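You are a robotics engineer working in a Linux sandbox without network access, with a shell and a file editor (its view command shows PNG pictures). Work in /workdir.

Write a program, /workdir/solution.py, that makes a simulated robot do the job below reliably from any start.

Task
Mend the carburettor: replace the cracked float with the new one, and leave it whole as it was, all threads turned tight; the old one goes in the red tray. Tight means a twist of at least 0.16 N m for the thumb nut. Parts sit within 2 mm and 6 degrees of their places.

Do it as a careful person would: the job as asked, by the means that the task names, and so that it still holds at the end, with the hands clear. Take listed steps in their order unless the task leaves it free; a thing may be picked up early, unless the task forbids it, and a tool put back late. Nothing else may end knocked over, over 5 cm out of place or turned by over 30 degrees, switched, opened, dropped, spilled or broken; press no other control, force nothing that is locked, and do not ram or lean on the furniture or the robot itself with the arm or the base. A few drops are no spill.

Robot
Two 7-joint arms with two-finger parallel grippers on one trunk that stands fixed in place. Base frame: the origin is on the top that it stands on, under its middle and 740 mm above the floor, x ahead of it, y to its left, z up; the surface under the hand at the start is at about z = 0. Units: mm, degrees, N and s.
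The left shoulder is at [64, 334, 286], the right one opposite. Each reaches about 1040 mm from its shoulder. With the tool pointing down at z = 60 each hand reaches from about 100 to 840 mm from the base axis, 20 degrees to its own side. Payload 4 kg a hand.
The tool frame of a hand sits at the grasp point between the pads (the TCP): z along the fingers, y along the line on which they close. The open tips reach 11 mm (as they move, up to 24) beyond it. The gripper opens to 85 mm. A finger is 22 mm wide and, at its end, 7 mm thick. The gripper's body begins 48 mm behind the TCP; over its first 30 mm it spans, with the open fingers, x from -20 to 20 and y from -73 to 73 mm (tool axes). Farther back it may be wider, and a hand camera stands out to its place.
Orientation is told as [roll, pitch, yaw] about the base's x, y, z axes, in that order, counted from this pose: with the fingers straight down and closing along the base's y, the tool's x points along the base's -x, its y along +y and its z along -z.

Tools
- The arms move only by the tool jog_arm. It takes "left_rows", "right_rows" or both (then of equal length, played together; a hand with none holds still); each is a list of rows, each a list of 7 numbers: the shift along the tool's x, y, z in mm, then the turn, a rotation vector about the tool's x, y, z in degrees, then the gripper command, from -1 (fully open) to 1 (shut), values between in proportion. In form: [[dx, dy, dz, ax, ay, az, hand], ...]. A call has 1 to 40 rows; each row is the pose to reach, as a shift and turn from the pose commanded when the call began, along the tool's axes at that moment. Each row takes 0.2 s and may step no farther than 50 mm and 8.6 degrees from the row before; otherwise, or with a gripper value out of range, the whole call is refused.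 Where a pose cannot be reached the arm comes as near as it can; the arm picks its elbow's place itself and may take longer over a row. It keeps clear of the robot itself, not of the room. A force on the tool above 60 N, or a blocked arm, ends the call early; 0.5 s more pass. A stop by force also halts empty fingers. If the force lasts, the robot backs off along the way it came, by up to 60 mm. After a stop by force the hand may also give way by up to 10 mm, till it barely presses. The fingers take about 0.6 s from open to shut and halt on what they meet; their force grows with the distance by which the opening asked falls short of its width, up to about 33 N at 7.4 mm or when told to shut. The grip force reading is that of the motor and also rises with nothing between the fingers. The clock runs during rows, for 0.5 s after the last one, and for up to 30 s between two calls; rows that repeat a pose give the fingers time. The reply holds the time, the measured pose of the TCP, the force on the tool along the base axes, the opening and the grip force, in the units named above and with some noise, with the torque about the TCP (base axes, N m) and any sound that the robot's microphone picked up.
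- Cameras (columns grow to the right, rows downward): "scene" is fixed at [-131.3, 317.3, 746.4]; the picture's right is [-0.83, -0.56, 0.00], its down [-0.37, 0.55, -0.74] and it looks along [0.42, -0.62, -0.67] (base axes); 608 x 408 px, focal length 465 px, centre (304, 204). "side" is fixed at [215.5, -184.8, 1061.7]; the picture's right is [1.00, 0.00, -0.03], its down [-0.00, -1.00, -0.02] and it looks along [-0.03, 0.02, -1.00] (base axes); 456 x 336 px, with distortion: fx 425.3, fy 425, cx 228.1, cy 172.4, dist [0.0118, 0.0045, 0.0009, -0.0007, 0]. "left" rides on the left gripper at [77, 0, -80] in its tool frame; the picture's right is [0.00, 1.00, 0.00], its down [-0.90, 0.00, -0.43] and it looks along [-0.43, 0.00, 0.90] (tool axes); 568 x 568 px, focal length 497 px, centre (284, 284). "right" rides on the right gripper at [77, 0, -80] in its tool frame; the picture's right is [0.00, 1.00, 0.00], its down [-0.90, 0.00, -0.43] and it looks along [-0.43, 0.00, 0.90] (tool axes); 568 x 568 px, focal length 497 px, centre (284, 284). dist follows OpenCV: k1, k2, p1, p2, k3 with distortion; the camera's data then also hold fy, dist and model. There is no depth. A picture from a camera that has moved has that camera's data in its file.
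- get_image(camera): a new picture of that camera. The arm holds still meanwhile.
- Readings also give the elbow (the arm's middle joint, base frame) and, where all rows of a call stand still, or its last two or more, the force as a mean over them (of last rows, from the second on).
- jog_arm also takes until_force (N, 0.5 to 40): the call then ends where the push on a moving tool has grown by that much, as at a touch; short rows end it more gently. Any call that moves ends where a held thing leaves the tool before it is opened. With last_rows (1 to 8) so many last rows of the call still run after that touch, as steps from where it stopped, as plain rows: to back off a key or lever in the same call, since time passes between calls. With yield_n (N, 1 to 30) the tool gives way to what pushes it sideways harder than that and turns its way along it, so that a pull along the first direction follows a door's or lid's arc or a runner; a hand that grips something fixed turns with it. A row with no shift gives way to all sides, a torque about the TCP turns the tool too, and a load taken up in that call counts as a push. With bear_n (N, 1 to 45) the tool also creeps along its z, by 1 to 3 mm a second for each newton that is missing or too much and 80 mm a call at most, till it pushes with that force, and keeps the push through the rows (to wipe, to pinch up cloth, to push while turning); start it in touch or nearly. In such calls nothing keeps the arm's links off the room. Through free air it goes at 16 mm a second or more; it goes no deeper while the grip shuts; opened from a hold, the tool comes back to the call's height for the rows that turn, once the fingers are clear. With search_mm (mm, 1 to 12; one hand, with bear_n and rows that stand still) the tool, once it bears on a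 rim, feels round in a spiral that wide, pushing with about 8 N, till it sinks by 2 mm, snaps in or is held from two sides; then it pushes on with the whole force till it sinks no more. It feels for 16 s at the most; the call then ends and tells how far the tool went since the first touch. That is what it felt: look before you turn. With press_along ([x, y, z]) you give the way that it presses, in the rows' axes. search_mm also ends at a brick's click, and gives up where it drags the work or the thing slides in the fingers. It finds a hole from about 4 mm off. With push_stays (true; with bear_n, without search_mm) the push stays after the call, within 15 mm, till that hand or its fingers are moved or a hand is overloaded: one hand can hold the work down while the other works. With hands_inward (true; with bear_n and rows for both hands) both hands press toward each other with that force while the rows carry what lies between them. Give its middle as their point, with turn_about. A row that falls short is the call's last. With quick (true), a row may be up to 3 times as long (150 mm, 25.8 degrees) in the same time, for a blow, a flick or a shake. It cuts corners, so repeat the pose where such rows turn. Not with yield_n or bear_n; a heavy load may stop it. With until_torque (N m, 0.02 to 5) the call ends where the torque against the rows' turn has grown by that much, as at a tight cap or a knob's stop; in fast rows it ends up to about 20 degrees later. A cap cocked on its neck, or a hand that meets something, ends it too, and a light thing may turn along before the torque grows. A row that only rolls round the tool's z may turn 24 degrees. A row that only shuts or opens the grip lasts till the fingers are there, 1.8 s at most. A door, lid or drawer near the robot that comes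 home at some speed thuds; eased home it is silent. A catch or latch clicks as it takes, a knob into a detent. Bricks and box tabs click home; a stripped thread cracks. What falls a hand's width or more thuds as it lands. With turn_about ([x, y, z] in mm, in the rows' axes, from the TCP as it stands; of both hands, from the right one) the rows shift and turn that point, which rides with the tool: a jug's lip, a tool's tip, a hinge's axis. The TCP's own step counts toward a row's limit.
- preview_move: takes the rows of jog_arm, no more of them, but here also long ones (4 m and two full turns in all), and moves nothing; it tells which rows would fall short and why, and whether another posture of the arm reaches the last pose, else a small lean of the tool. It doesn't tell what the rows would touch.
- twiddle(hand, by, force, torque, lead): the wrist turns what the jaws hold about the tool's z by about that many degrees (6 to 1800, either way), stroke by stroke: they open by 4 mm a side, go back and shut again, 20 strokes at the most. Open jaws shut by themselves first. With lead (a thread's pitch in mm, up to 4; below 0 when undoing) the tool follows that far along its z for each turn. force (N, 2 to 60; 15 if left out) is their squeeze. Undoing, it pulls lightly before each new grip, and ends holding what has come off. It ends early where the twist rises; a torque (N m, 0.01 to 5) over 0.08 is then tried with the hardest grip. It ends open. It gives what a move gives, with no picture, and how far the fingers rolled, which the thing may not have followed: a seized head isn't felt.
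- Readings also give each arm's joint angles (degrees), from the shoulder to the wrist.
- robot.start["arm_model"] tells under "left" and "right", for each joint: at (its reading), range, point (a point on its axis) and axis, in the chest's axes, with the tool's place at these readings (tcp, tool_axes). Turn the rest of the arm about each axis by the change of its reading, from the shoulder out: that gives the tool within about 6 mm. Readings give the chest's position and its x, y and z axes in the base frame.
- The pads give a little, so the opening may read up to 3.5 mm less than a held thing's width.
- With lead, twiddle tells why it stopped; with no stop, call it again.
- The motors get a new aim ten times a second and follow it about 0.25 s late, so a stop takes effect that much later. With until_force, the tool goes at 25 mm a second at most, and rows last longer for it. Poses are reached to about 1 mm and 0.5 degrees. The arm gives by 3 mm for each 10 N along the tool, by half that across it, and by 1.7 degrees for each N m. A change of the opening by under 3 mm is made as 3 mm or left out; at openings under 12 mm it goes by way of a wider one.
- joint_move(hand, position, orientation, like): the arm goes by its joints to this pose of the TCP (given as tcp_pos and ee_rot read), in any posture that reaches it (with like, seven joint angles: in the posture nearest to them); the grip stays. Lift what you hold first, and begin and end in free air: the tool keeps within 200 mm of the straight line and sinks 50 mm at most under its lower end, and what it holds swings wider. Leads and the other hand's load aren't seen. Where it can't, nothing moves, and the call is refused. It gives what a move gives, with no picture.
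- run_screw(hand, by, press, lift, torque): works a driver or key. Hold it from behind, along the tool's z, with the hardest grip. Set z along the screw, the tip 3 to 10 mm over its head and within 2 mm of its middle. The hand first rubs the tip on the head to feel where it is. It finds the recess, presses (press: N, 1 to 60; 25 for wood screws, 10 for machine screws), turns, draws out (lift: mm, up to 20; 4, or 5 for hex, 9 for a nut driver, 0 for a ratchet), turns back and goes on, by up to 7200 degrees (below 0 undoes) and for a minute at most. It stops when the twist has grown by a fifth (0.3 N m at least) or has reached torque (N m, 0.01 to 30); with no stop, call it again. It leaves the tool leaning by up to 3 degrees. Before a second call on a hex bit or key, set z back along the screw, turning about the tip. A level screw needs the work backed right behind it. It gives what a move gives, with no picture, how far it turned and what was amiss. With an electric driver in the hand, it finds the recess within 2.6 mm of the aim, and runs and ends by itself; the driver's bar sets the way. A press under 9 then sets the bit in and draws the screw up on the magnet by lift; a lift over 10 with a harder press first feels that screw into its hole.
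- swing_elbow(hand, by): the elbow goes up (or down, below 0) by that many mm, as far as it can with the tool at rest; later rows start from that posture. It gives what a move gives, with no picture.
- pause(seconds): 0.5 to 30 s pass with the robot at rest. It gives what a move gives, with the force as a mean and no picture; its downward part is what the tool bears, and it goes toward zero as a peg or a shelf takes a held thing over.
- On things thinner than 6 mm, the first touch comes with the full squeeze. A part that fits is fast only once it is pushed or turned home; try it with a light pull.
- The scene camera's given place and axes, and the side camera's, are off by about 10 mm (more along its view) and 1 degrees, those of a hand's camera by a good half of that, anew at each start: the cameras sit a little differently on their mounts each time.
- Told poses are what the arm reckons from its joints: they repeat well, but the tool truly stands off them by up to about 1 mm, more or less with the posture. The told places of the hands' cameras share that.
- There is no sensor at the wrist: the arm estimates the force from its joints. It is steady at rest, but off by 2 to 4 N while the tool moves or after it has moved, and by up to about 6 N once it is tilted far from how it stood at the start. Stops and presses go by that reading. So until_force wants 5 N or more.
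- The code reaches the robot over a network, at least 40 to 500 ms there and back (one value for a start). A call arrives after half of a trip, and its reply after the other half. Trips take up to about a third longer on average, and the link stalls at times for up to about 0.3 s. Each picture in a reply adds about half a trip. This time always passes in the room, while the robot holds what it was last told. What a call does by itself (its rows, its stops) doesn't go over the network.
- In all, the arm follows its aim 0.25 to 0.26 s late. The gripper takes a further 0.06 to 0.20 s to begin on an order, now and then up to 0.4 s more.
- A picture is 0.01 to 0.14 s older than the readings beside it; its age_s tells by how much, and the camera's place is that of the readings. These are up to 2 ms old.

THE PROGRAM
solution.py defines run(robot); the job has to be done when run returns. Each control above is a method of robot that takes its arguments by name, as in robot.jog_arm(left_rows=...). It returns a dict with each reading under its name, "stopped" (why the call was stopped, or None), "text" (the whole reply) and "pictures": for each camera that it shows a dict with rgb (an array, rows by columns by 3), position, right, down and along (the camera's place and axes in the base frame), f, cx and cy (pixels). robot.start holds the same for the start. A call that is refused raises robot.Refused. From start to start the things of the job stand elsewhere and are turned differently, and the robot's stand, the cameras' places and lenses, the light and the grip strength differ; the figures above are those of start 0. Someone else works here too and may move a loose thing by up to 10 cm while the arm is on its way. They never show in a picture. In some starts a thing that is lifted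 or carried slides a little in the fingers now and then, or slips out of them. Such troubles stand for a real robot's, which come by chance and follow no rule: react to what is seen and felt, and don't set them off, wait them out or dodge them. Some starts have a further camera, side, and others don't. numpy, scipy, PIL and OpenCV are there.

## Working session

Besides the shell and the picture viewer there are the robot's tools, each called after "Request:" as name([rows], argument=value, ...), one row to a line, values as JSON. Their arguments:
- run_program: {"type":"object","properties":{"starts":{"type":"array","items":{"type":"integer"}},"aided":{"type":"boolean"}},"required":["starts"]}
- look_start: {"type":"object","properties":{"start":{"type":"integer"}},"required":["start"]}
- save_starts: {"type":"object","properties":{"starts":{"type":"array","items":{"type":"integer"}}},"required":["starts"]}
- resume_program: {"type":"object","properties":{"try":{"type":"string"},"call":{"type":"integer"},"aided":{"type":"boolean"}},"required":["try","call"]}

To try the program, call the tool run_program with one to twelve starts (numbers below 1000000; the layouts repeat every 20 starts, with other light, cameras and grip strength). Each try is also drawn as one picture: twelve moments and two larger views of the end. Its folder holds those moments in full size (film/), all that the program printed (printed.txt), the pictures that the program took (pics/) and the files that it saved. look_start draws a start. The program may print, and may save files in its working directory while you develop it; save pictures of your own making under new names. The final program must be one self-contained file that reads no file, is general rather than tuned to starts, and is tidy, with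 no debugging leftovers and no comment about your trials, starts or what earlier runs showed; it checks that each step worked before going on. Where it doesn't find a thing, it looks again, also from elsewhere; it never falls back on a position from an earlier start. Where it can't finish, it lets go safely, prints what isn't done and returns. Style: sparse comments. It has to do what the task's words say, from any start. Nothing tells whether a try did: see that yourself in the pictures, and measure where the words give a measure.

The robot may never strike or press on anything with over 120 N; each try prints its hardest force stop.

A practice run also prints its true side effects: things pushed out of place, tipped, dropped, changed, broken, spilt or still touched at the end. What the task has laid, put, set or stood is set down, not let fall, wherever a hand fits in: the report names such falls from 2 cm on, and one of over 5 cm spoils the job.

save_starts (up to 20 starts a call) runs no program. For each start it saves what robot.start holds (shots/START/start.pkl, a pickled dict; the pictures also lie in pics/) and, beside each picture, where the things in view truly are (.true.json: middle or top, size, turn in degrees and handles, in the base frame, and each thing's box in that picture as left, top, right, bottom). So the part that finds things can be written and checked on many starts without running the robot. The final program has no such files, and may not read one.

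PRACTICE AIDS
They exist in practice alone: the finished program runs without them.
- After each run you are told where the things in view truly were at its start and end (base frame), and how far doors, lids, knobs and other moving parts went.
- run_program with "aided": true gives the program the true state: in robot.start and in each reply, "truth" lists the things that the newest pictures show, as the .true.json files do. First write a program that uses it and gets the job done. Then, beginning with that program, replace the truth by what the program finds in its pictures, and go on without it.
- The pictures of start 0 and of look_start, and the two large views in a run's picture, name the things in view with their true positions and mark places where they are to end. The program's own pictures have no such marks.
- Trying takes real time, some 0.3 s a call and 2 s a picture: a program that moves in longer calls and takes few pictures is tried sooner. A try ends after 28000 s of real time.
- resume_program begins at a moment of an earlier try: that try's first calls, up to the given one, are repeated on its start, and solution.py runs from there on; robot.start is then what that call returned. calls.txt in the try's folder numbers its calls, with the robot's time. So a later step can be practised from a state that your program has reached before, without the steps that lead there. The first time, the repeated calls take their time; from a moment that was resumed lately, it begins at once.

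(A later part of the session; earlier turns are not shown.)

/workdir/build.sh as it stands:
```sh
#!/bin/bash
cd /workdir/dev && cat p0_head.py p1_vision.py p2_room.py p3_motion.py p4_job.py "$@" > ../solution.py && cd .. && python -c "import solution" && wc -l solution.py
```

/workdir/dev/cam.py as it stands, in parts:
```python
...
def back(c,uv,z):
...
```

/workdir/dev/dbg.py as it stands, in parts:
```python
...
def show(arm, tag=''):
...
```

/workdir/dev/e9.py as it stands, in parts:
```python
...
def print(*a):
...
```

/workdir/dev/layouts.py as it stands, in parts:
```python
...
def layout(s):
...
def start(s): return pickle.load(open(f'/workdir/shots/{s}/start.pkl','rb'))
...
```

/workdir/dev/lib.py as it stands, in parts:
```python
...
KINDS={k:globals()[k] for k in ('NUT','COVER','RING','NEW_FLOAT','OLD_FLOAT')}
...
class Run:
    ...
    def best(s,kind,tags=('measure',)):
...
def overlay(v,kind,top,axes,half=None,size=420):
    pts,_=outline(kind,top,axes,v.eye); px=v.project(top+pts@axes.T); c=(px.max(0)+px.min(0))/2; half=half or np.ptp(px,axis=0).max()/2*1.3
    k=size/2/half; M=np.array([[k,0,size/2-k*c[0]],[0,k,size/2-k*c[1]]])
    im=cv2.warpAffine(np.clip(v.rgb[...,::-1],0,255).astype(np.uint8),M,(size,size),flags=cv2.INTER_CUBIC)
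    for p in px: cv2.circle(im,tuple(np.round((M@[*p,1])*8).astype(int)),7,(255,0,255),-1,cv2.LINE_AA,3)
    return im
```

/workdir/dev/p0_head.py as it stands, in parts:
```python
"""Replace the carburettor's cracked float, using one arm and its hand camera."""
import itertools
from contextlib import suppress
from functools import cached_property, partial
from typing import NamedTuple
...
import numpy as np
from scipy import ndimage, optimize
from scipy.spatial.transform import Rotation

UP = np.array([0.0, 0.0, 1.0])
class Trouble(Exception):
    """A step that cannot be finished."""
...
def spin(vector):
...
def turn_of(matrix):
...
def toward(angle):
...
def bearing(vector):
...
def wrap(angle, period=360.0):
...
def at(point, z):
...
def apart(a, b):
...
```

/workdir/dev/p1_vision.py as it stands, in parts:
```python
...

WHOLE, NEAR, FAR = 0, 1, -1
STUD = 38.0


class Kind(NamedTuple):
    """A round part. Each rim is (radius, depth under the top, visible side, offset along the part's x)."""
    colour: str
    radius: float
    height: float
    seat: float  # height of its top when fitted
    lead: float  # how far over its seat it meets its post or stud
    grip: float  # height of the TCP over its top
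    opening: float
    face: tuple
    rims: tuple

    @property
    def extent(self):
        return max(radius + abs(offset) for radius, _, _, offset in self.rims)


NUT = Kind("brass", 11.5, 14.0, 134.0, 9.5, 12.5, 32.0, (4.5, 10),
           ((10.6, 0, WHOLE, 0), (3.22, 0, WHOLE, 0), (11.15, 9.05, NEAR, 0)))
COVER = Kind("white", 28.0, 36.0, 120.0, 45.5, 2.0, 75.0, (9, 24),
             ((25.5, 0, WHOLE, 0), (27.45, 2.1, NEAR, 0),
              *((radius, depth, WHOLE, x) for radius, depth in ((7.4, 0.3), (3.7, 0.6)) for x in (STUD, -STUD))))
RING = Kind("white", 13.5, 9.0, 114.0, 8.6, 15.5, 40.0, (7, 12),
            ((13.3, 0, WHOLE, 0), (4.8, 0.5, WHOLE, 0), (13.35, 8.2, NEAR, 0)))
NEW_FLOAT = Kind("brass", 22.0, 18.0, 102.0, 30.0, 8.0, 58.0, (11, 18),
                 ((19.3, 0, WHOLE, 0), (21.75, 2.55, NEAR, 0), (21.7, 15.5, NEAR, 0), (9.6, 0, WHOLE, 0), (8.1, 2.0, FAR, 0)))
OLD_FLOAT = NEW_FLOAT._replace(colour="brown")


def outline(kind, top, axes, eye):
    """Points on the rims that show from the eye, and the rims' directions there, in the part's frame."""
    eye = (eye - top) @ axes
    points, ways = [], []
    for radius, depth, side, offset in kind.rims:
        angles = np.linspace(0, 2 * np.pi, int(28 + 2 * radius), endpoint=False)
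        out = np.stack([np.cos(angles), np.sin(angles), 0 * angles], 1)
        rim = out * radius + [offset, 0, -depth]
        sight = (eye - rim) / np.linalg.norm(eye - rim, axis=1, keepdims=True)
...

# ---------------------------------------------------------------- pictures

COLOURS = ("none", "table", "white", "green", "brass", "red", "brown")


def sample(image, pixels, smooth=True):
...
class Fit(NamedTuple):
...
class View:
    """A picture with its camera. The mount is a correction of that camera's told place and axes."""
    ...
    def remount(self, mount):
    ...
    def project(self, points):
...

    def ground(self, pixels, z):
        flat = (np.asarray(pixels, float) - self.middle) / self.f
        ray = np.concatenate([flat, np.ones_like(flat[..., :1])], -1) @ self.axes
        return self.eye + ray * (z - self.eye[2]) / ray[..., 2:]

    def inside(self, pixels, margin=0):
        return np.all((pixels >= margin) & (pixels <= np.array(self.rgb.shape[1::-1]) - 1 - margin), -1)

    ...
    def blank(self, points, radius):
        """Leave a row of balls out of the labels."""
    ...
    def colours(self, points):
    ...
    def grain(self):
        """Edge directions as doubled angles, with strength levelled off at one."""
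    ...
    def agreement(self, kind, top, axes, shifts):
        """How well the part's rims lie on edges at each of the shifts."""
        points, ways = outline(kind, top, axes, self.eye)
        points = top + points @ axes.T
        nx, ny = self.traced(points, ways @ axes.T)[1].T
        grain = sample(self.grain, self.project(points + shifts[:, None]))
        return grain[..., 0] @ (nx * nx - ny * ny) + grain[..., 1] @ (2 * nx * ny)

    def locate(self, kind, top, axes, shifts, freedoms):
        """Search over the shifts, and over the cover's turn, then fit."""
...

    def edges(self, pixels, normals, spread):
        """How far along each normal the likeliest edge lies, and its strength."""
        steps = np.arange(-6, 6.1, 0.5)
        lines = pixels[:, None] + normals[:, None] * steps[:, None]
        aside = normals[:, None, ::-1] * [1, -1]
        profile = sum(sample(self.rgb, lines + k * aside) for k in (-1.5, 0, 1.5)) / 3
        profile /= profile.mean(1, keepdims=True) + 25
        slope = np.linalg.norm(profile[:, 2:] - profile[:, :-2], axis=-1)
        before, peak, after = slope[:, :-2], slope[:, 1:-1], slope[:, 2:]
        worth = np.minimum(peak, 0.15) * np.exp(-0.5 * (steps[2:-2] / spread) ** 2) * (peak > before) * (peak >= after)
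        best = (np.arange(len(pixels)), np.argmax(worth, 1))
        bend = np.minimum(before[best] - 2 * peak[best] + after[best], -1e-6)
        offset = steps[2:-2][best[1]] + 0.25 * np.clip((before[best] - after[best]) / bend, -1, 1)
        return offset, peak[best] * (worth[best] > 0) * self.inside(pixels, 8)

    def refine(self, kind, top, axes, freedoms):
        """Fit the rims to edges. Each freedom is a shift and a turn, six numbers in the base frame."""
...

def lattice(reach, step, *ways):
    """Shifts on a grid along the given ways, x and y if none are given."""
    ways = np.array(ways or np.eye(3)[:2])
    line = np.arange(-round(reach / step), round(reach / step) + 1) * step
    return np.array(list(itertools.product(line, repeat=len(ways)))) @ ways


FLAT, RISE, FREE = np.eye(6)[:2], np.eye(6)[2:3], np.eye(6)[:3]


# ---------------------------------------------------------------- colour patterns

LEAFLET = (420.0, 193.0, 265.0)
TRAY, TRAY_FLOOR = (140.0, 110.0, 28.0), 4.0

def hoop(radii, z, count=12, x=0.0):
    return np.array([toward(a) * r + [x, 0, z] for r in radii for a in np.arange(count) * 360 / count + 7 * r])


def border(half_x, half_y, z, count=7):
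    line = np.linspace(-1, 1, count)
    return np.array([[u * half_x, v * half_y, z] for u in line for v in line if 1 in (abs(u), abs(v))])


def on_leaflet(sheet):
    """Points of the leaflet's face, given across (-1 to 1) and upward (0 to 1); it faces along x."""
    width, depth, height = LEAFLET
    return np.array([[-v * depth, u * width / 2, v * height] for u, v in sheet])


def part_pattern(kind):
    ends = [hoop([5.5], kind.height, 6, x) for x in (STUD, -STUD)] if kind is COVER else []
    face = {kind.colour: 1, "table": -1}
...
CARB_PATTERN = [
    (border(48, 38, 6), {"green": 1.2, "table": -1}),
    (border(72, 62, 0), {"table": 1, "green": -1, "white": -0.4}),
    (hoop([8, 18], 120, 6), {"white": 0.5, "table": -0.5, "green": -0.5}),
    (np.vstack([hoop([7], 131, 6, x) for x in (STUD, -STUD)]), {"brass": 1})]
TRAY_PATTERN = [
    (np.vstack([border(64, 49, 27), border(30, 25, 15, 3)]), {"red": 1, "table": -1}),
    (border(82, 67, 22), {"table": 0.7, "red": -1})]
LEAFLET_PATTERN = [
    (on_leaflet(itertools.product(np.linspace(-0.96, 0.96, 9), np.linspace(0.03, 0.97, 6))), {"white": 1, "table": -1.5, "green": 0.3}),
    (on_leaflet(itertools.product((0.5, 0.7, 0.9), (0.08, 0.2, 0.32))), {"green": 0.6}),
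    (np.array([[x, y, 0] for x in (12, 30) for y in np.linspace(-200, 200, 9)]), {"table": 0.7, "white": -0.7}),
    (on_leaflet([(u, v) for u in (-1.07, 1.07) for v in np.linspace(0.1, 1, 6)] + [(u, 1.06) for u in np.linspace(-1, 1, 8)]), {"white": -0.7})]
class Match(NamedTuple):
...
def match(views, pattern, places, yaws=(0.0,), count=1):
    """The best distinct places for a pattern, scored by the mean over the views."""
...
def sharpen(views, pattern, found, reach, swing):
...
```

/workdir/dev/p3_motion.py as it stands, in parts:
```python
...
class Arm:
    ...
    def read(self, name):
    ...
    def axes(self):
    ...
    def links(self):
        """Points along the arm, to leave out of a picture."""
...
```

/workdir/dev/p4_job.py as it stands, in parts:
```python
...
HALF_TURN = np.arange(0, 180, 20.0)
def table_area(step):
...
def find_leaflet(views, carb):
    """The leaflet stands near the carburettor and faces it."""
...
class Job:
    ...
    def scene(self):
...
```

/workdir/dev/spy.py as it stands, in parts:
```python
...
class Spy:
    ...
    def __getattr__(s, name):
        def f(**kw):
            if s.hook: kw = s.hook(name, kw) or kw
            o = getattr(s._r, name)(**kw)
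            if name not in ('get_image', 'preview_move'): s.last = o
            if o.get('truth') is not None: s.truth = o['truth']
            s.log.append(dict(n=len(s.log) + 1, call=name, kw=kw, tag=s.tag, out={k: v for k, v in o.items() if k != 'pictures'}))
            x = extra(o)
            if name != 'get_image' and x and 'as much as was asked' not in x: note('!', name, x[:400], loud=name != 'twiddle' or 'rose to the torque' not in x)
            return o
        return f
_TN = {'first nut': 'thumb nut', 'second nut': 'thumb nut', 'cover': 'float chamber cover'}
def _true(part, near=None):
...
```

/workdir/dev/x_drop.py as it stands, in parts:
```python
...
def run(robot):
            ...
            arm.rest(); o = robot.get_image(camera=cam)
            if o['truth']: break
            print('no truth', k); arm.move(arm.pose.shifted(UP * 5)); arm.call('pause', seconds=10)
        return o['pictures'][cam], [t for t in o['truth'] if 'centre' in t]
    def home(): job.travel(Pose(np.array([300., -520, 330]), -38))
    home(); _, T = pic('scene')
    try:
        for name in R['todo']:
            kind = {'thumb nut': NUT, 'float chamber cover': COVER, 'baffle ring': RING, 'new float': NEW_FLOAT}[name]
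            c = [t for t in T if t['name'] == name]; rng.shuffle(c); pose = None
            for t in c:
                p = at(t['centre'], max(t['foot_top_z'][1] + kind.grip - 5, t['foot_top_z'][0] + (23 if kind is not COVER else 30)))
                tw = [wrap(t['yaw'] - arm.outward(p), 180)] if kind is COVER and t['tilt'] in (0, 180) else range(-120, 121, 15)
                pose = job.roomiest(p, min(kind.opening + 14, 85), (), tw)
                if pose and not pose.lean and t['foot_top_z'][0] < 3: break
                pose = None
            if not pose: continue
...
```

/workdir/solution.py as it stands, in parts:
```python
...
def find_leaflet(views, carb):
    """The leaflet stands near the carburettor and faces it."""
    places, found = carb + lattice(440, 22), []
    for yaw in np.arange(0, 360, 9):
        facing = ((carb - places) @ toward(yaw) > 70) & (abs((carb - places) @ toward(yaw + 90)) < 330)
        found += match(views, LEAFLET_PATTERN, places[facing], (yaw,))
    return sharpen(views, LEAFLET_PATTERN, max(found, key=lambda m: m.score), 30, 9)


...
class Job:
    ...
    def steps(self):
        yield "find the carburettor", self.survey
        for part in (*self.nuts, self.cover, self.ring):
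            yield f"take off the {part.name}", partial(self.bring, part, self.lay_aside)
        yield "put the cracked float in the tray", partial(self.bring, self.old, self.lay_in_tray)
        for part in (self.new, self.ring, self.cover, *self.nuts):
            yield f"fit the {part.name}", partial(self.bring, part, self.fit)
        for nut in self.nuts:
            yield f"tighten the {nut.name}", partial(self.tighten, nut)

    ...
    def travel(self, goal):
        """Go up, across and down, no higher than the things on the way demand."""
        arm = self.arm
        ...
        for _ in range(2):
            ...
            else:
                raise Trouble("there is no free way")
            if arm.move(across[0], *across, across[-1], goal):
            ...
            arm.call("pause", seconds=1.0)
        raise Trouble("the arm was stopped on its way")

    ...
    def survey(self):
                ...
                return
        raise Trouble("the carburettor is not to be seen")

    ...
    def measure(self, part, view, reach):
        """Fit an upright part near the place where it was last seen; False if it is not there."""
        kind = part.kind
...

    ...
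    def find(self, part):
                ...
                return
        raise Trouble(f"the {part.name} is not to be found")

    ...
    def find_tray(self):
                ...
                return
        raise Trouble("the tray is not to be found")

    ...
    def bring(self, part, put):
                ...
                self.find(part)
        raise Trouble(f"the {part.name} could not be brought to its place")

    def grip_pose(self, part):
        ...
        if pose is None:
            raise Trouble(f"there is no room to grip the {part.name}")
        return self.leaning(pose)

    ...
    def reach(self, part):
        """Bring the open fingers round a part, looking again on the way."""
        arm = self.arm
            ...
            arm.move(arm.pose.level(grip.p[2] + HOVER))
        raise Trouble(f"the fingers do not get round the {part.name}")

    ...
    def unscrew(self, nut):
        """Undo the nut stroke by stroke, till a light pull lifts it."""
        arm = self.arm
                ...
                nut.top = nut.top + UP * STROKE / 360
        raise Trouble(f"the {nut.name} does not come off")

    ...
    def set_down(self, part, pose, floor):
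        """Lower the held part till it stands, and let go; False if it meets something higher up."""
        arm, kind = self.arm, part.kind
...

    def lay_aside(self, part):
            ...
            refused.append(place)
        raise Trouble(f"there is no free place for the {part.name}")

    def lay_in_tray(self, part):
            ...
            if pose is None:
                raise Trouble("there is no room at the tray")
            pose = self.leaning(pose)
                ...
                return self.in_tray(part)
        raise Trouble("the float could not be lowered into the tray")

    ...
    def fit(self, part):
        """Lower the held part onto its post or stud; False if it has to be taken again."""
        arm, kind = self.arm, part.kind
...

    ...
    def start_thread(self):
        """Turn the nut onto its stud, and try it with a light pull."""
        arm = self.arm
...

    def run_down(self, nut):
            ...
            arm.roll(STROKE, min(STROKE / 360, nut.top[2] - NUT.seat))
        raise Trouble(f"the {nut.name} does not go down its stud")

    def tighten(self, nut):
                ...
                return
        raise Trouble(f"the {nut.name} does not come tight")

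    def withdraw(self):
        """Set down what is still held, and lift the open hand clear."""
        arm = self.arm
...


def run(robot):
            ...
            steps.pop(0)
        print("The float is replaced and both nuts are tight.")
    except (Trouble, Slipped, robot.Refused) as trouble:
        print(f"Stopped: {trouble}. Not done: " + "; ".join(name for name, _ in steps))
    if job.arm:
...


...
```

View /tmp/a.png

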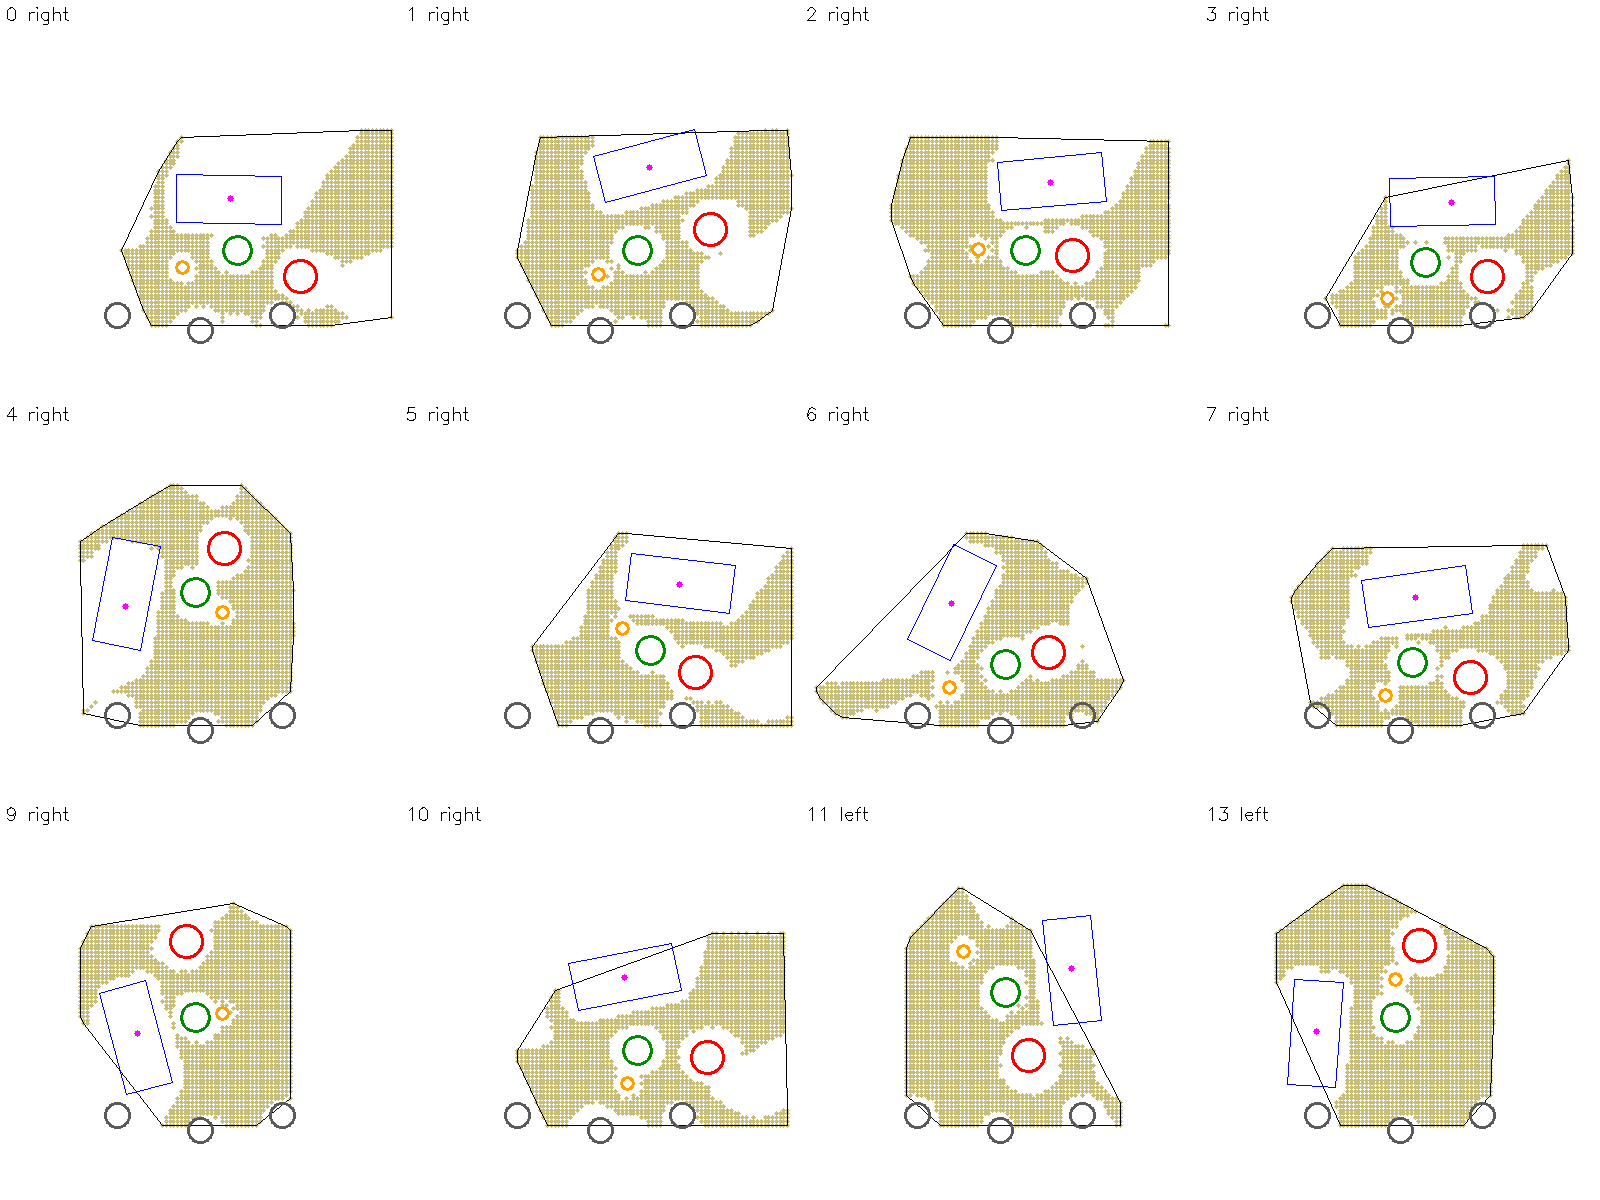

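```bash
cd /workdir && cat > dev/t_first.py <<'E'
exec(open('/workdir/dev/lib.py').read())
from layouts import layout,start
class R: pass
for s in map(int,sys.argv[1:]):
    T=layout(s); r=R(); r.start=start(s); job=Job(r)
    scene,*hands=(View(r.start['pictures'][n]) for n in ('scene','left','right'))
    g=match([scene],CARB_PATTERN,table_area(9),HALF_TURN,3)
    for a in job.arms: scene.blank(a.links(),50)
    out=[]
    for vs in ([scene,*hands],[scene]):
        f=find_leaflet(vs,g[0].place); c=f.place-toward(f.yaw)*96
        out.append(f"err {apart(c,T['leaflet']['centre']):.0f} yaw {wrap(f.yaw+90-T['leaflet']['yaw'],360):.0f} s{f.score:.2f}")
    print(s,f"carb err {apart(g[0].place,T['float chamber cover']['centre']):.0f}",*out,sep=' | ')
E
python dev/t_first.py $(seq 0 19)
```

```text
0 | carb err 15 | err 17 yaw 1 s0.79 | err 29 yaw -1 s1.43
1 | carb err 8 | err 3 yaw -2 s0.90 | err 3 yaw -1 s1.60
2 | carb err 21 | err 4 yaw 1 s0.85 | err 20 yaw -3 s1.51
3 | carb err 16 | err 2 yaw 0 s1.01 | err 28 yaw -3 s1.51
4 | carb err 7 | err 47 yaw -2 s0.83 | err 6 yaw 0 s1.70
5 | carb err 20 | err 18 yaw 1 s0.96 | err 24 yaw -2 s1.68
6 | carb err 13 | err 4 yaw -1 s1.12 | err 11 yaw 1 s1.85
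7 | carb err 14 | err 6 yaw 1 s1.14 | err 800 yaw 175 s1.45
8 | carb err 15 | err 20 yaw 8 s0.62 | err 850 yaw -158 s1.15
9 | carb err 33 | err 27 yaw -1 s1.06 | err 22 yaw 0 s1.56
10 | carb err 6 | err 8 yaw -1 s1.11 | err 8 yaw -2 s1.78
11 | carb err 8 | err 10 yaw -2 s0.99 | err 8 yaw -2 s1.52
12 | carb err 48 | err 10 yaw -2 s1.28 | err 33 yaw -4 s1.72
13 | carb err 16 | err 855 yaw -178 s0.63 | err 34 yaw 3 s1.78
14 | carb err 15 | err 39 yaw 0 s0.85 | err 20 yaw -5 s1.50
15 | carb err 21 | err 4 yaw 3 s0.81 | err 44 yaw 6 s1.31
16 | carb err 32 | err 2 yaw -3 s0.82 | err 79 yaw 4 s1.27
17 | carb err 9 | err 7 yaw 0 s1.27 | err 9 yaw 4 s1.35
18 | carb err 11 | err 8 yaw 3 s1.02 | err 49 yaw 2 s1.16
19 | carb err 29 | err 35 yaw 5 s0.88 | err 768 yaw -167 s1.25
```

```bash
cd /workdir && cat dev/t_rims.py; python dev/t_rims.py 'runs/015_*' 2>&1 | cut -c1-220 | tail -40; python - <<'E'
exec(open('/workdir/dev/lib.py').read())
from layouts import start
class R: pass
S=set()
for s in range(20):
    r=R(); r.start=start(s)
    for a in Job(r).arms:
        p=r.start['pictures'][a.side]; S.add((tuple(np.round(a.axes.T@(p['position']-a.p)/2)*2+0),tuple(np.round(a.axes.T@p['along'],1)+0),round(p['f']),p['rgb'].shape))
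for x in sorted(S): print([float(v) for v in x[0]],[float(v) for v in x[1]],x[2:])
E
```

```text
exec(open('/workdir/dev/lib.py').read())
runs=[Run(p) for a in sys.argv[1:] for p in sorted(glob.glob(a))]
start={k:KINDS[k].rims for k in KINDS}
for k,rims in start.items():
    kind=KINDS[k]._replace(rims=rims); P=[]
    for R in runs:
        B=[b for b in R.best(k,('measure',)) if b['support']>.3]
        for r in B[:10]:
            v=R.view(r['n']); top=r['top'].copy(); ax=r['axes']
            if k=='RING' and top[2]>100: top[2]=114
            if k=='COVER':
                f=max((v.refine(kind,top,spin(UP*a)@ax,np.eye(6)[[0,1,5]]) for a in range(-6,7,2)),key=lambda f:f.support); top,ax=f.top,f.axes
            P.append([v,top,ax])
    for it in range(7):
        A=[[] for _ in rims]; sup=[]
        for p in P:
            v=p[0]; f=v.refine(kind,p[1],p[2],np.eye(6)[[0,1,5]] if k=='COVER' else FLAT); p[1:]=f.top,f.axes; sup.append(f.support)
            for j,rim in enumerate(kind.rims):
                one=kind._replace(rims=(rim,)); pts,w=outline(one,f.top,f.axes,v.eye); W=f.top+pts@f.axes.T
                if not len(W): continue
                px,nm=v.traced(W,w@f.axes.T); off,st=v.edges(px,nm,2.0)
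                out=np.cross(w,UP)@f.axes.T
                A[j].append(np.c_[np.sum((v.project(W+.1*out)-px)*nm,1)*10,np.sum((v.project(W-.1*UP)-px)*nm,1)*10,off,st])
        new=[]; info=[]
        for rim,a in zip(kind.rims,A):
            a=np.vstack(a); w=np.minimum(a[:,3]/.06,1)/(1+(a[:,2]/1.)**2)**2; J=a[:,:2] if rim[1] and rim[0]!=rim[1] else a[:,:1]
            d=np.linalg.solve(J.T*w@J+np.diag([1,200.][:J.shape[1]]),J.T*w@a[:,2])*1.5; new.append((rim[0]+d[0],rim[1]+(d[1] if len(d)>1 else 0),*rim[2:])); info.append(np.mean((abs(a[:,2])<1)&(a[:,3]>.02)))
        if it in(0,6): print(k,len(P),it,'sup',np.percentile(sup,[0,25,50]),[tuple(np.round(r[:2],2).tolist()) for r in kind.rims],np.array(info))
        kind=kind._replace(rims=tuple(new))
    fr=[p[0].refine(kind,p[1],p[2],FREE).top[2]-p[1][2] for p in P]; print('   free dz',np.percentile(fr,[0,25,50,75,100]))
NUT 104 0 sup [0.64 0.89 0.93] [(10.6, 0.0), (3.22, 0.0), (11.15, 9.05)] [0.85 0.99 0.94]
NUT 104 6 sup [0.83 0.92 0.95] [(10.71, 0.0), (3.22, 0.0), (11.2, 9.2)] [0.89 1.   0.97]
   free dz [-1.78 -0.33 -0.07  0.24  1.87]
COVER 73 0 sup [0.38 0.52 0.58] [(25.5, 0.0), (27.45, 2.1), (7.4, 0.3), (7.4, 0.3), (3.7, 0.6), (3.7, 0.6)] [0.57 0.9  0.46 0.52 0.49 0.44]
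COVER 73 6 sup [0.4  0.63 0.74] [(25.72, 0.0), (27.73, 1.93), (7.59, -0.05), (7.5, 0.21), (3.54, 0.81), (3.4, 1.11)] [0.74 0.96 0.69 0.56 0.69 0.56]
   free dz [-1.03 -0.21  0.06  0.46  1.43]
RING 58 0 sup [0.61 0.87 0.95] [(13.3, 0.0), (4.8, 0.5), (13.35, 8.2)] [0.87 0.96 0.93]
RING 58 6 sup [0.79 0.91 0.95] [(13.42, 0.0), (4.85, 0.46), (13.52, 8.13)] [0.89 0.98 0.98]
   free dz [-1.12 -0.22  0.06  0.49  2.07]
NEW_FLOAT 46 0 sup [0.48 0.82 0.92] [(19.3, 0.0), (21.75, 2.55), (21.7, 15.5), (9.6, 0.0), (8.1, 2.0)] [0.82 0.93 0.93 0.89 0.79]
NEW_FLOAT 46 6 sup [0.6  0.87 0.94] [(19.47, 0.0), (21.98, 2.46), (21.9, 15.52), (9.64, 0.0), (8.05, 1.81)] [0.89 0.94 0.95 0.94 0.86]
   free dz [-0.86 -0.26  0.01  0.38  2.9 ]
OLD_FLOAT 33 0 sup [0.55 0.7  0.76] [(19.3, 0.0), (21.75, 2.55), (21.7, 15.5), (9.6, 0.0), (8.1, 2.0)] [0.71 0.88 0.85 0.77 0.55]
OLD_FLOAT 33 6 sup [0.6  0.75 0.79] [(19.47, 0.0), (21.97, 2.48), (21.87, 15.57), (9.7, 0.0), (8.04, 1.67)] [0.75 0.88 0.87 0.82 0.56]
   free dz [-1.16 -0.41 -0.17  0.31  0.79]
[76.0, 0.0, -80.0] [-0.4, 0.0, 0.9] (497, (568, 568, 3))
[76.0, 0.0, -78.0] [-0.4, 0.0, 0.9] (497, (568, 568, 3))
[76.0, 0.0, -76.0] [-0.4, 0.0, 0.9] (497, (568, 568, 3))
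[78.0, 0.0, -80.0] [-0.4, 0.0, 0.9] (497, (568, 568, 3))
[78.0, 0.0, -78.0] [-0.4, 0.0, 0.9] (497, (568, 568, 3))
```

```bash
cd /workdir && python - <<'E'
s=open('dev/p1_vision.py').read()
s=s.replace("((10.6, 0, WHOLE, 0), (3.22, 0, WHOLE, 0), (11.15, 9.05, NEAR, 0))","((10.7, 0, WHOLE, 0), (3.22, 0, WHOLE, 0), (11.2, 9.2, NEAR, 0))")
s=s.replace("((25.5, 0, WHOLE, 0), (27.45, 2.1, NEAR, 0),","((25.75, 0, WHOLE, 0), (27.75, 1.9, NEAR, 0),").replace("((7.4, 0.3), (3.7, 0.6))","((7.55, 0), (3.5, 0.9))")
s=s.replace("((13.3, 0, WHOLE, 0), (4.8, 0.5, WHOLE, 0), (13.35, 8.2, NEAR, 0))","((13.4, 0, WHOLE, 0), (4.85, 0.5, WHOLE, 0), (13.5, 8.1, NEAR, 0))")
s=s.replace("((19.3, 0, WHOLE, 0), (21.75, 2.55, NEAR, 0), (21.7, 15.5, NEAR, 0), (9.6, 0, WHOLE, 0), (8.1, 2.0, FAR, 0))","((19.5, 0, WHOLE, 0), (22, 2.5, NEAR, 0), (21.9, 15.5, NEAR, 0), (9.65, 0, WHOLE, 0), (8.05, 1.8, FAR, 0))")
open('dev/p1_vision.py','w').write(s)
E
cat > dev/t_cal.py <<'E'
exec(open('/workdir/dev/lib.py').read())
from layouts import layout
def adjust2(sightings, mount, nuts, fixed):
    def pair(x): return [at(x[6:8] + s * (STUD + x[9]) * toward(x[8])[:2], NUT.seat) for s in (1, -1)]
    def misfit(x):
        errors = []; N = pair(x)
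        for view, k, pixel in sightings:
            view.remount(x[:6]); errors.append((view.project(N[k]) - pixel) * np.linalg.norm(N[k] - view.eye) / view.f)
        return np.concatenate([np.ravel(errors) / 0.2, x[:3] / [5, 5, 12], x[3:6] / 0.6, [x[9] / fixed]])
    b = optimize.least_squares(misfit, np.concatenate([mount, np.mean(nuts, 0)[:2], [bearing(nuts[0] - nuts[1]), 0]]), loss="soft_l1")
    return b.x[:6], pair(b.x), np.sqrt(np.mean(b.fun[:-7] ** 2)) * .2, b.x[9] * 2
for p in sorted(glob.glob('runs/015_*')):
    R = Run(p); s = int(p.split('start')[1]); T = layout(s)['float chamber cover']
    ns = [e['n'] for e in R.D['log'] if e['call'] == 'get_image' and 'calibrate' in e['tag'] and e['kw']['camera'] != 'scene']
    views = [R.view(n) for n in ns]; c = np.array(T['centre'])
    nuts = [at(c + k * STUD * toward(T['yaw']), 134) for k in (1, -1)]; S = []
    for v in views:
        for k, nut in enumerate(nuts):
            f = v.locate(NUT, nut, np.eye(3), lattice(3, .6), FREE)
            if f.support > .5: S.append((v, k, v.project(f.top)))
    B = [(k, b) for k in KINDS for b in R.best(k) if b['support'] > .35][::2]; V = [R.view(b['n']) for _, b in B]
    print(s, len(S), 'old', R.cal['mount'])
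    for name, (m, N, rms, d) in (('old ', (R.cal['mount'], nuts, 0, 0)), ('free', adjust2(S, R.cal['mount'], nuts, 10)), ('fix ', adjust2(S, R.cal['mount'], nuts, .001))):
        dz = []; sup = []
        for (k, b), v in zip(B, V):
            v.remount(m); f = v.locate(KINDS[k], b['top'], b['axes'], lattice(3, .5), FLAT); sup.append(f.support)
            dz.append(v.refine(KINDS[k], f.top, f.axes, FREE).top[2] - f.top[2])
        print('   ', name, m, f'rms {rms:.2f} d {d:.2f}', 'err', (np.mean(N, 0) - c)[:2], 'dz', np.percentile(dz, [5, 50, 95]), 'sup', np.percentile(sup, [0, 50]))
E
python dev/t_cal.py
```

```text
0 12 old [-4.58  1.7  -7.37  0.37 -0.75 -0.29]
    old  [-4.58  1.7  -7.37  0.37 -0.75 -0.29] rms 0.00 d 0.00 err [0. 0.] dz [-1.71 -0.99 -0.15] sup [0.54 0.88]
    free [-4.51  1.69 -7.41  0.38 -0.73 -0.32] rms 0.07 d -0.50 err [-0.87  0.63] dz [-1.68 -0.94 -0.4 ] sup [0.52 0.88]
    fix  [-4.58  1.33 -8.63  0.48 -0.74 -0.32] rms 0.09 d -0.00 err [-0.89  0.64] dz [-0.54  0.17  0.73] sup [0.55 0.9 ]
1 12 old [ 1.68 -0.06 -3.56  0.23  0.34  0.1 ]
    old  [ 1.68 -0.06 -3.56  0.23  0.34  0.1 ] rms 0.00 d 0.00 err [0. 0.] dz [-0.27  0.22  0.82] sup [0.65 0.95]
    free [ 1.7  -0.11 -3.65  0.25  0.35  0.1 ] rms 0.09 d -0.21 err [-0.2  -0.52] dz [-0.16  0.28  0.89] sup [0.64 0.95]
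    fix  [ 1.72 -0.27 -4.17  0.3   0.35  0.1 ] rms 0.09 d -0.00 err [-0.2  -0.52] dz [0.33 0.76 1.39] sup [0.58 0.93]
10 12 old [ 2.33  3.81 -7.49  0.13  0.35 -0.68]
    old  [ 2.33  3.81 -7.49  0.13  0.35 -0.68] rms 0.00 d 0.00 err [0. 0.] dz [-3.65 -0.11  0.55] sup [0.47 0.93]
    free [ 2.33  3.74 -7.71  0.16  0.35 -0.67] rms 0.13 d -0.17 err [ 0.27 -0.68] dz [-3.43  0.11  0.76] sup [0.31 0.94]
    fix  [ 2.36  3.63 -8.13  0.19  0.36 -0.67] rms 0.13 d -0.00 err [ 0.27 -0.69] dz [-3.05  0.5   1.16] sup [0.48 0.94]
11 12 old [-4.38 -2.17 -4.84 -0.17  0.15  0.84]
    old  [-4.38 -2.17 -4.84 -0.17  0.15  0.84] rms 0.00 d 0.00 err [0. 0.] dz [-0.53 -0.06  0.75] sup [0.7  0.95]
    free [-4.38 -2.21 -4.95 -0.16  0.15  0.86] rms 0.10 d -0.06 err [0.14 0.27] dz [-0.44  0.04  0.84] sup [0.7  0.94]
    fix  [-4.37 -2.26 -5.09 -0.14  0.15  0.85] rms 0.10 d -0.00 err [0.14 0.27] dz [-0.3   0.19  0.99] sup [0.69 0.94]
13 12 old [ -0.1   -0.99 -17.12   0.49  -0.15   0.11]
    old  [ -0.1   -0.99 -17.12   0.49  -0.15   0.11] rms 0.00 d 0.00 err [0. 0.] dz [0.04 0.28 0.78] sup [0.79 0.92]
    free [ -0.1   -1.06 -17.25   0.51  -0.15   0.11] rms 0.06 d -0.01 err [ 0.6  -0.26] dz [0.16 0.41 0.91] sup [0.79 0.93]
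    fix  [ -0.1   -1.07 -17.28   0.51  -0.15   0.11] rms 0.06 d -0.00 err [ 0.6  -0.26] dz [0.2  0.45 0.95] sup [0.8  0.93]
2 12 old [-1.1   1.33  9.1  -0.18  0.16 -0.09]
    old  [-1.1   1.33  9.1  -0.18  0.16 -0.09] rms 0.00 d 0.00 err [0. 0.] dz [-0.71 -0.25  0.06] sup [0.71 0.91]
    free [-1.17  1.32  9.2  -0.17  0.13 -0.06] rms 0.06 d -0.27 err [ 0.18 -0.81] dz [-0.79 -0.35  0.01] sup [0.69 0.91]
    fix  [-1.14  1.16  8.62 -0.12  0.14 -0.06] rms 0.07 d -0.00 err [ 0.2  -0.84] dz [-0.23  0.18  0.52] sup [0.73 0.94]
3 12 old [-0.38 -0.96  2.36 -0.13 -0.22 -0.1 ]
    old  [-0.38 -0.96  2.36 -0.13 -0.22 -0.1 ] rms 0.00 d 0.00 err [0. 0.] dz [-0.91 -0.25  0.23] sup [0.67 0.91]
    free [-0.42 -0.95  2.45 -0.13 -0.23 -0.1 ] rms 0.09 d -0.29 err [-0.32  0.2 ] dz [-0.94 -0.32  0.16] sup [0.67 0.91]
    fix  [-0.41 -1.14  1.78 -0.08 -0.23 -0.09] rms 0.10 d -0.00 err [-0.29  0.18] dz [-0.36  0.31  0.77] sup [0.65 0.92]
4 12 old [ 3.67 -0.22 -3.65  0.32 -0.24 -0.43]
    old  [ 3.67 -0.22 -3.65  0.32 -0.24 -0.43] rms 0.00 d 0.00 err [0. 0.] dz [-0.92 -0.43  0.01] sup [0.7 0.9]
    free [ 3.67 -0.32 -3.9   0.35 -0.24 -0.43] rms 0.18 d -0.17 err [-0.72  0.75] dz [-0.7  -0.18  0.27] sup [0.76 0.92]
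    fix  [ 3.67 -0.45 -4.33  0.39 -0.24 -0.42] rms 0.18 d -0.00 err [-0.72  0.74] dz [-0.26  0.22  0.65] sup [0.8  0.93]
5 12 old [-1.02  1.11 12.29 -0.02 -0.55 -0.32]
    old  [-1.02  1.11 12.29 -0.02 -0.55 -0.32] rms 0.00 d 0.00 err [0. 0.] dz [0.16 0.56 1.39] sup [0.55 0.68]
    free [-1.02  1.13 12.42 -0.03 -0.54 -0.32] rms 0.09 d 0.10 err [-0.23  1.06] dz [0.09 0.43 1.27] sup [0.56 0.69]
    fix  [-1.02  1.19 12.64 -0.05 -0.54 -0.32] rms 0.09 d 0.00 err [-0.24  1.07] dz [-0.14  0.22  1.09] sup [0.57 0.71]
6 12 old [-0.31  7.02 -8.78 -0.05 -0.21 -0.05]
    old  [-0.31  7.02 -8.78 -0.05 -0.21 -0.05] rms 0.00 d 0.00 err [0. 0.] dz [0.02 0.38 1.04] sup [0.66 0.97]
    free [-0.3   6.97 -8.94 -0.03 -0.21 -0.05] rms 0.07 d 0.03 err [-0.3  -1.09] dz [0.16 0.53 1.2 ] sup [0.66 0.96]
    fix  [-0.3   6.99 -8.86 -0.04 -0.21 -0.05] rms 0.07 d 0.00 err [-0.3  -1.09] dz [0.09 0.46 1.12] sup [0.67 0.97]
7 12 old [-1.24 -2.79  4.69  0.2  -0.33 -0.02]
    old  [-1.24 -2.79  4.69  0.2  -0.33 -0.02] rms 0.00 d 0.00 err [0. 0.] dz [0.95 1.05 1.83] sup [0.6  0.63]
    free [-1.26 -2.76  4.85  0.2  -0.34 -0.01] rms 0.09 d 0.41 err [-0.42  0.52] dz [0.79 0.88 1.66] sup [0.63 0.65]
    fix  [-1.21 -2.42  5.82  0.09 -0.33 -0.03] rms 0.10 d 0.00 err [-0.42  0.49] dz [-0.18 -0.07  0.75] sup [0.69 0.72]
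9 12 old [ 2.54 -1.81 12.56  0.   -0.47 -0.32]
    old  [ 2.54 -1.81 12.56  0.   -0.47 -0.32] rms 0.00 d 0.00 err [0. 0.] dz [-0.36  0.09  0.49] sup [0.75 0.94]
    free [ 2.55 -1.83 12.58  0.01 -0.47 -0.32] rms 0.07 d -0.18 err [0.54 0.37] dz [-0.37  0.08  0.48] sup [0.75 0.94]
    fix  [ 2.54 -1.95 12.19  0.05 -0.47 -0.31] rms 0.07 d -0.00 err [0.51 0.38] dz [-0.02  0.44  0.83] sup [0.72 0.91]
```

```bash
cd /workdir && mkdir -p dev/old && cp dev/p*.py dev/spy.py dev/old/ && python - <<'E'
s=open('dev/p0_head.py').read()
s=s.replace("from functools import","from dataclasses import dataclass, replace\nfrom functools import").replace("from scipy import ndimage, optimize\nfrom scipy.spatial.transform","from scipy.optimize import least_squares\nfrom scipy.spatial import ConvexHull\nfrom scipy.spatial.transform")
s+='''

def hoop(radii, z, count=12, x=0.0):
    return np.array([toward(a) * r + [x, 0, z] for r in radii for a in np.arange(count) * 360 / count + 7 * r])


def border(half_x, half_y, z, count=7):
    line = np.linspace(-1, 1, count)
    return np.array([[u * half_x, v * half_y, z] for u in line for v in line if 1 in (abs(u), abs(v))])


def lattice(reach, step, *ways):
    """Shifts on a grid along the given ways, x and y if none are given."""
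    ways = np.array(ways or np.eye(3)[:2])
    line = np.arange(-round(reach / step), round(reach / step) + 1) * step
    return np.array(list(itertools.product(line, repeat=len(ways)))) @ ways
'''
open('dev/p0_head.py','w').write(s)

s=open('dev/p1_vision.py').read()
a=s.index("WHOLE, NEAR, FAR"); b=s.index("# ---------------------------------------------------------------- pictures")
s=s[:a]+'''STUD = 38.0
WHOLE, NEAR, FAR, FLANK = 0.0, 0.12, -0.12, 0.72  # how squarely a rim has to face the eye to show


@dataclass
class Kind:
    """A round part. Each rim is (radius, depth under the top, what shows of it, offset along the part's x)."""
    colour: str
    radius: float
    height: float
    seat: float  # height of its top when fitted
    lead: float  # how far over its seat it meets its post or stud
    grip: float  # height of the TCP over its top
    opening: float
    face: tuple
    rims: tuple
    rims_below: tuple = ()
    lies: tuple = ((0, 0), (90, 0))  # tilts and rolls at which it can rest
    pitches: tuple = (-42, 52)  # how far the hand can pitch at it without touching the table

    def __post_init__(self):
        self.rims_below = self.rims_below or [(r, self.height - depth, shows, x) for r, depth, shows, x in self.rims]
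        self.shell = np.vstack([hoop([r], -depth, 20, x) for r, depth, _, x in (*self.rims, *self.rims_below)])
        self.extent = max(r + abs(x) for r, _, _, x in self.rims)

    def below(self, axes):
        """How far the lowest point lies under the middle of the top face."""
        return self.height if axes[2, 2] > 0.999 else -np.min(self.shell @ axes[2])

    def outline(self, top, axes, eye):
        """Points on the rims that show from the eye, and the rims' directions there, in the part's frame."""
        eye = (eye - top) @ axes
        points, ways = [], []
        for radius, depth, shows, offset in self.rims if eye[2] > -self.height / 2 else self.rims_below:
            angles = np.linspace(0, 2 * np.pi, int(28 + 2 * radius), endpoint=False)
            out = np.stack([np.cos(angles), np.sin(angles), 0 * angles], 1)
            rim = out * radius + [offset, 0, -depth]
            sight = (eye - rim) / np.linalg.norm(eye - rim, axis=1, keepdims=True)
            shown = np.sign(shows) * np.sum(out * sight, 1) >= abs(shows)
            points.append(rim[shown])
            ways.append(np.cross(UP, out)[shown])
        return np.vstack(points), np.vstack(ways)


def ears(*rims):
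    return [(radius, depth, WHOLE, x) for radius, depth in rims for x in (STUD, -STUD)]


NUT = Kind("brass", 11.5, 14.0, 134.0, 9.5, 12.5, 32.0, (4.5, 10),
           ((10.7, 0, WHOLE, 0), (3.22, 0, WHOLE, 0), (11.2, 9.2, NEAR, 0), (6.7, 14, FLANK, 0)),
           ((6.7, 14, WHOLE, 0), (3.22, 14, WHOLE, 0), (10.7, 9.2, WHOLE, 0), (11.2, 0, NEAR, 0)),
           ((0, 0), (47, 0), (90, 0), (180, 0)))
COVER = Kind("white", 28.0, 36.0, 120.0, 45.5, 2.0, 85.0, (9, 24),
             ((25.75, 0, WHOLE, 0), (27.75, 1.9, NEAR, 0), (28, 36, FLANK, 0), *ears((7.55, 0), (3.5, 0.9))),
             ((27.8, 36, WHOLE, 0), (25, 36, WHOLE, 0), (27.75, 1.9, FLANK, 0), *ears((7.55, 36), (3.5, 35.1))),
             ((0, 0), (90, 57), (90, -57), (180, 0)), (-55, 68))
RING = Kind("white", 13.5, 9.0, 114.0, 8.6, 15.5, 40.0, (7, 12),
            ((13.4, 0, WHOLE, 0), (4.85, 0.5, WHOLE, 0), (13.5, 8.1, NEAR, 0)))
NEW_FLOAT = Kind("brass", 22.0, 18.0, 102.0, 30.0, 8.0, 58.0, (11, 18),
                 ((19.5, 0, WHOLE, 0), (22, 2.5, NEAR, 0), (21.9, 15.5, NEAR, 0), (9.65, 0, WHOLE, 0), (8.05, 1.8, FAR, 0)))
OLD_FLOAT = replace(NEW_FLOAT, colour="brown")


'''+s[b:]
s=s.replace("outline(kind, top, axes, self.eye)","kind.outline(top, axes, self.eye)")
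s=s.replace("return grain[..., 0] @ (nx * nx - ny * ny) + grain[..., 1] @ (2 * nx * ny)","return (grain[..., 0] @ (nx * nx - ny * ny) + grain[..., 1] @ (2 * nx * ny)) / len(points)")
s=s.replace('''    def edges(self, pixels''','''    def recognise(self, kind, foot):
        """The best fit among all the ways in which the part can lie at about this point."""
        shifts, fits = lattice(3 + kind.extent / 3, 0.5 + kind.extent / 45), []
        for tilt, roll in kind.lies:
            starts = []
            for yaw in range(0, 360, 8) if tilt % 180 else range(0, 180, 6) if kind is COVER else [0]:
                axes = spin(UP * yaw) @ spin([0, tilt, 0]) @ spin(UP * roll)
                top = foot + at(axes[:, 2] * kind.height / 2, kind.below(axes))
                worth = self.agreement(kind, top, axes, shifts)
                starts.append(Fit(top + shifts[np.argmax(worth)], axes, worth.max()))
            for top, axes, _ in sorted(starts, key=lambda fit: fit.support)[-3:]:
                flat, free = (self.refine(kind, top, axes, [*moves, YAW]) for moves in (FLAT, FREE))
                fits += [flat, free] if 2.5 < free.top[2] - top[2] < 12 else [flat]
        return max(fits, key=lambda fit: fit.support)

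    def edges(self, pixels''')
a=s.index("def lattice("); b=s.index("FLAT, RISE, FREE =")
s=s[:a]+s[b:]
s=s.replace("FLAT, RISE, FREE = np.eye(6)[:2], np.eye(6)[2:3], np.eye(6)[:3]\n\n\n","")
s=s.replace('"red", "brown")\n','"red", "brown")\nFLAT, RISE, FREE, YAW = np.eye(6)[:2], np.eye(6)[2:3], np.eye(6)[:3], np.eye(6)[5]\n',1)
a=s.index("def hoop("); b=s.index("def on_leaflet")
s=s[:a]+s[b:]
a=s.index("    def ground("); b=s.index("    def inside(")
s=s[:a]+s[b:]
open('dev/p1_vision.py','w').write(s)
E
cat > dev/p2_room.py <<'E'


# ---------------------------------------------------------------- free space

FLIP = np.diag([-1.0, 1.0, -1.0])


class Pose(NamedTuple):
    """TCP, the direction in which the camera stands out, and where the fingers lean to (its length in degrees)."""
    p: np.ndarray
    heading: float
    lean: np.ndarray = np.zeros(3)

    @property
    def axes(self):
        return spin(np.cross(self.lean, UP)) @ spin(UP * (self.heading - 180)) @ FLIP

    @property
    def pitch(self):
        return float(self.lean @ toward(self.heading))

    def level(self, z):
        return self._replace(p=at(self.p, z))

    def shifted(self, by):
        return self._replace(p=self.p + by)


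def aimed(spot, target, heading, pitch):
    """The pose that puts a point of the tool frame on the target, a little higher where the fingers slant."""
    pose = Pose(target, heading, toward(heading) * pitch)
    return pose.shifted(UP * min(0.17 * abs(pitch), 7) - pose.axes @ spot)


def hand_balls(opening):
    """The hand and the wrist as balls in the tool frame: x, y, z, radius."""
    half = opening / 2
    balls = [(x, side * y, z, r) for side in (-1, 1) for x in (-5, 5) for y, z, r in (
        (half + 4, 16, 7), (half + 4, 2, 7), (half + 8, -14, 10), (half + 16, -34, 12), (half / 2 + 38, -62, 15))]
    balls += [(0, 0, -75, 28), (0, 0, -115, 45), (90, 0, -88, 26), (55, 0, -100, 18), (-50, 0, -108, 26), (50, 0, -155, 50)]
    return np.array(balls + [(0, 0, -z, 52) for z in range(160, 341, 60)], float)


class Room:
    """What stands on the table, as upright posts (x, y, radius, height), the leaning leaflet and the table's edge."""

    def __init__(self, shoulders, parts):
        self.fixtures = [(0, 0, 65, 250), (0, 0, 25, 1200), *((x, y, 55, 330) for x, y, _ in shoulders)]
        self.stand = np.vstack([shoulder + hoop([60], 0) for shoulder in shoulders])
        self.parts, self.tray, self.leaflet = parts, None, None
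        self.grid = np.array([500.0, 0, 0]) + lattice(760, 15)
        self.bare, self.edges = np.zeros((0, 3)), None

    def map(self, views):
        """Add the stretches of bare table that the views show."""
        around = self.grid[:, None] + hoop([15, 35, 55], 0)
        bare = np.any([view.colours(around) == COLOURS.index("table") for view in views], 0).mean(1) > 0.95
        self.bare, self.grid = np.vstack([self.bare, self.grid[bare & (self.grid[:, 0] > 0)]]), self.grid[~bare]
        self.edges = ConvexHull(np.vstack([self.bare, self.stand])[:, :2]).equations

    def inside(self, points):
        """How far the points are from leaving the known table; there may be a wall beyond it."""
        return 55 - np.max(points[..., :2] @ self.edges[:, :2].T + self.edges[:, 2], -1)

    def gap(self, points, without=None):
        posts = self.fixtures + [post for part in self.parts if part is not without for post in part.posts]
        if self.tray:
            walls = self.tray.place + border(TRAY[0] / 2, TRAY[1] / 2, 0) @ spin(UP * self.tray.yaw).T
            posts += [(x, y, 9, TRAY[2]) for x, y, _ in walls]
        x, y, radius, height = np.transpose(posts)
        gaps = np.maximum(np.hypot(points[:, :1] - x, points[:, 1:2] - y) - radius, points[:, 2:] - height).min(1)
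        if not self.leaflet:
            return gaps
        foot, facing, _ = self.leaflet
        width, depth, height = LEAFLET
        across, behind, z = (points - foot) @ toward(facing + 90), (foot - points) @ toward(facing), points[:, 2]
        face = (z * depth - behind * height) / np.hypot(depth, height)
        return np.minimum(gaps, np.max([abs(across) - width / 2 - 30, -behind, behind - depth, z - height, face], axis=0))

    def clearance(self, balls, without=None):
        return float(np.min(self.gap(balls[:, :3], without) - balls[:, 3]))

    def leeway(self, balls, without=None):
        """The clearance, also from the table's edge."""
        return min(self.clearance(balls, without), float(np.min(self.inside(balls) - balls[:, 3])))

    def open_places(self, places):
        return places[(self.gap(places) > -15) & (self.inside(places) > 0)]
E
cat > dev/p3_motion.py <<'E'


# ---------------------------------------------------------------- the arm

class Arm:
    WRIST, NEAREST, FARTHEST = 310.0, 275.0, 716.0

    def __init__(self, robot, side):
        self.robot, self.side, self.state = robot, side, robot.start
        joints = robot.start["arm_model"][side]["point"]
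        self.shoulder = at(joints[0], joints[1][2]) + robot.start["chest position"]
        camera = robot.start["pictures"][side]
        self.camera, self.gaze = (camera["position"] - self.p) @ self.axes, camera["along"] @ self.axes
        self.opening, self.load = 85.0, None
        self.sync()

    def read(self, name):
        return np.array(self.state[f"{self.side}_{name}"], float)

    @property
    def p(self):
        return self.read("tcp_pos")

    @property
    def axes(self):
        return Rotation.from_euler("xyz", self.read("ee_rot"), degrees=True).as_matrix() @ FLIP

    @property
    def width(self):
        return float(self.read("width"))

    def sync(self):
        """Take the measured pose for the commanded one."""
        self.aim = p, axes = self.p, self.axes
        lean = toward(bearing(axes[:, 2])) * np.degrees(np.arccos(min(-axes[2, 2], 1.0)))
        heading = bearing(spin(np.cross(UP, lean)) @ axes[:, 0])
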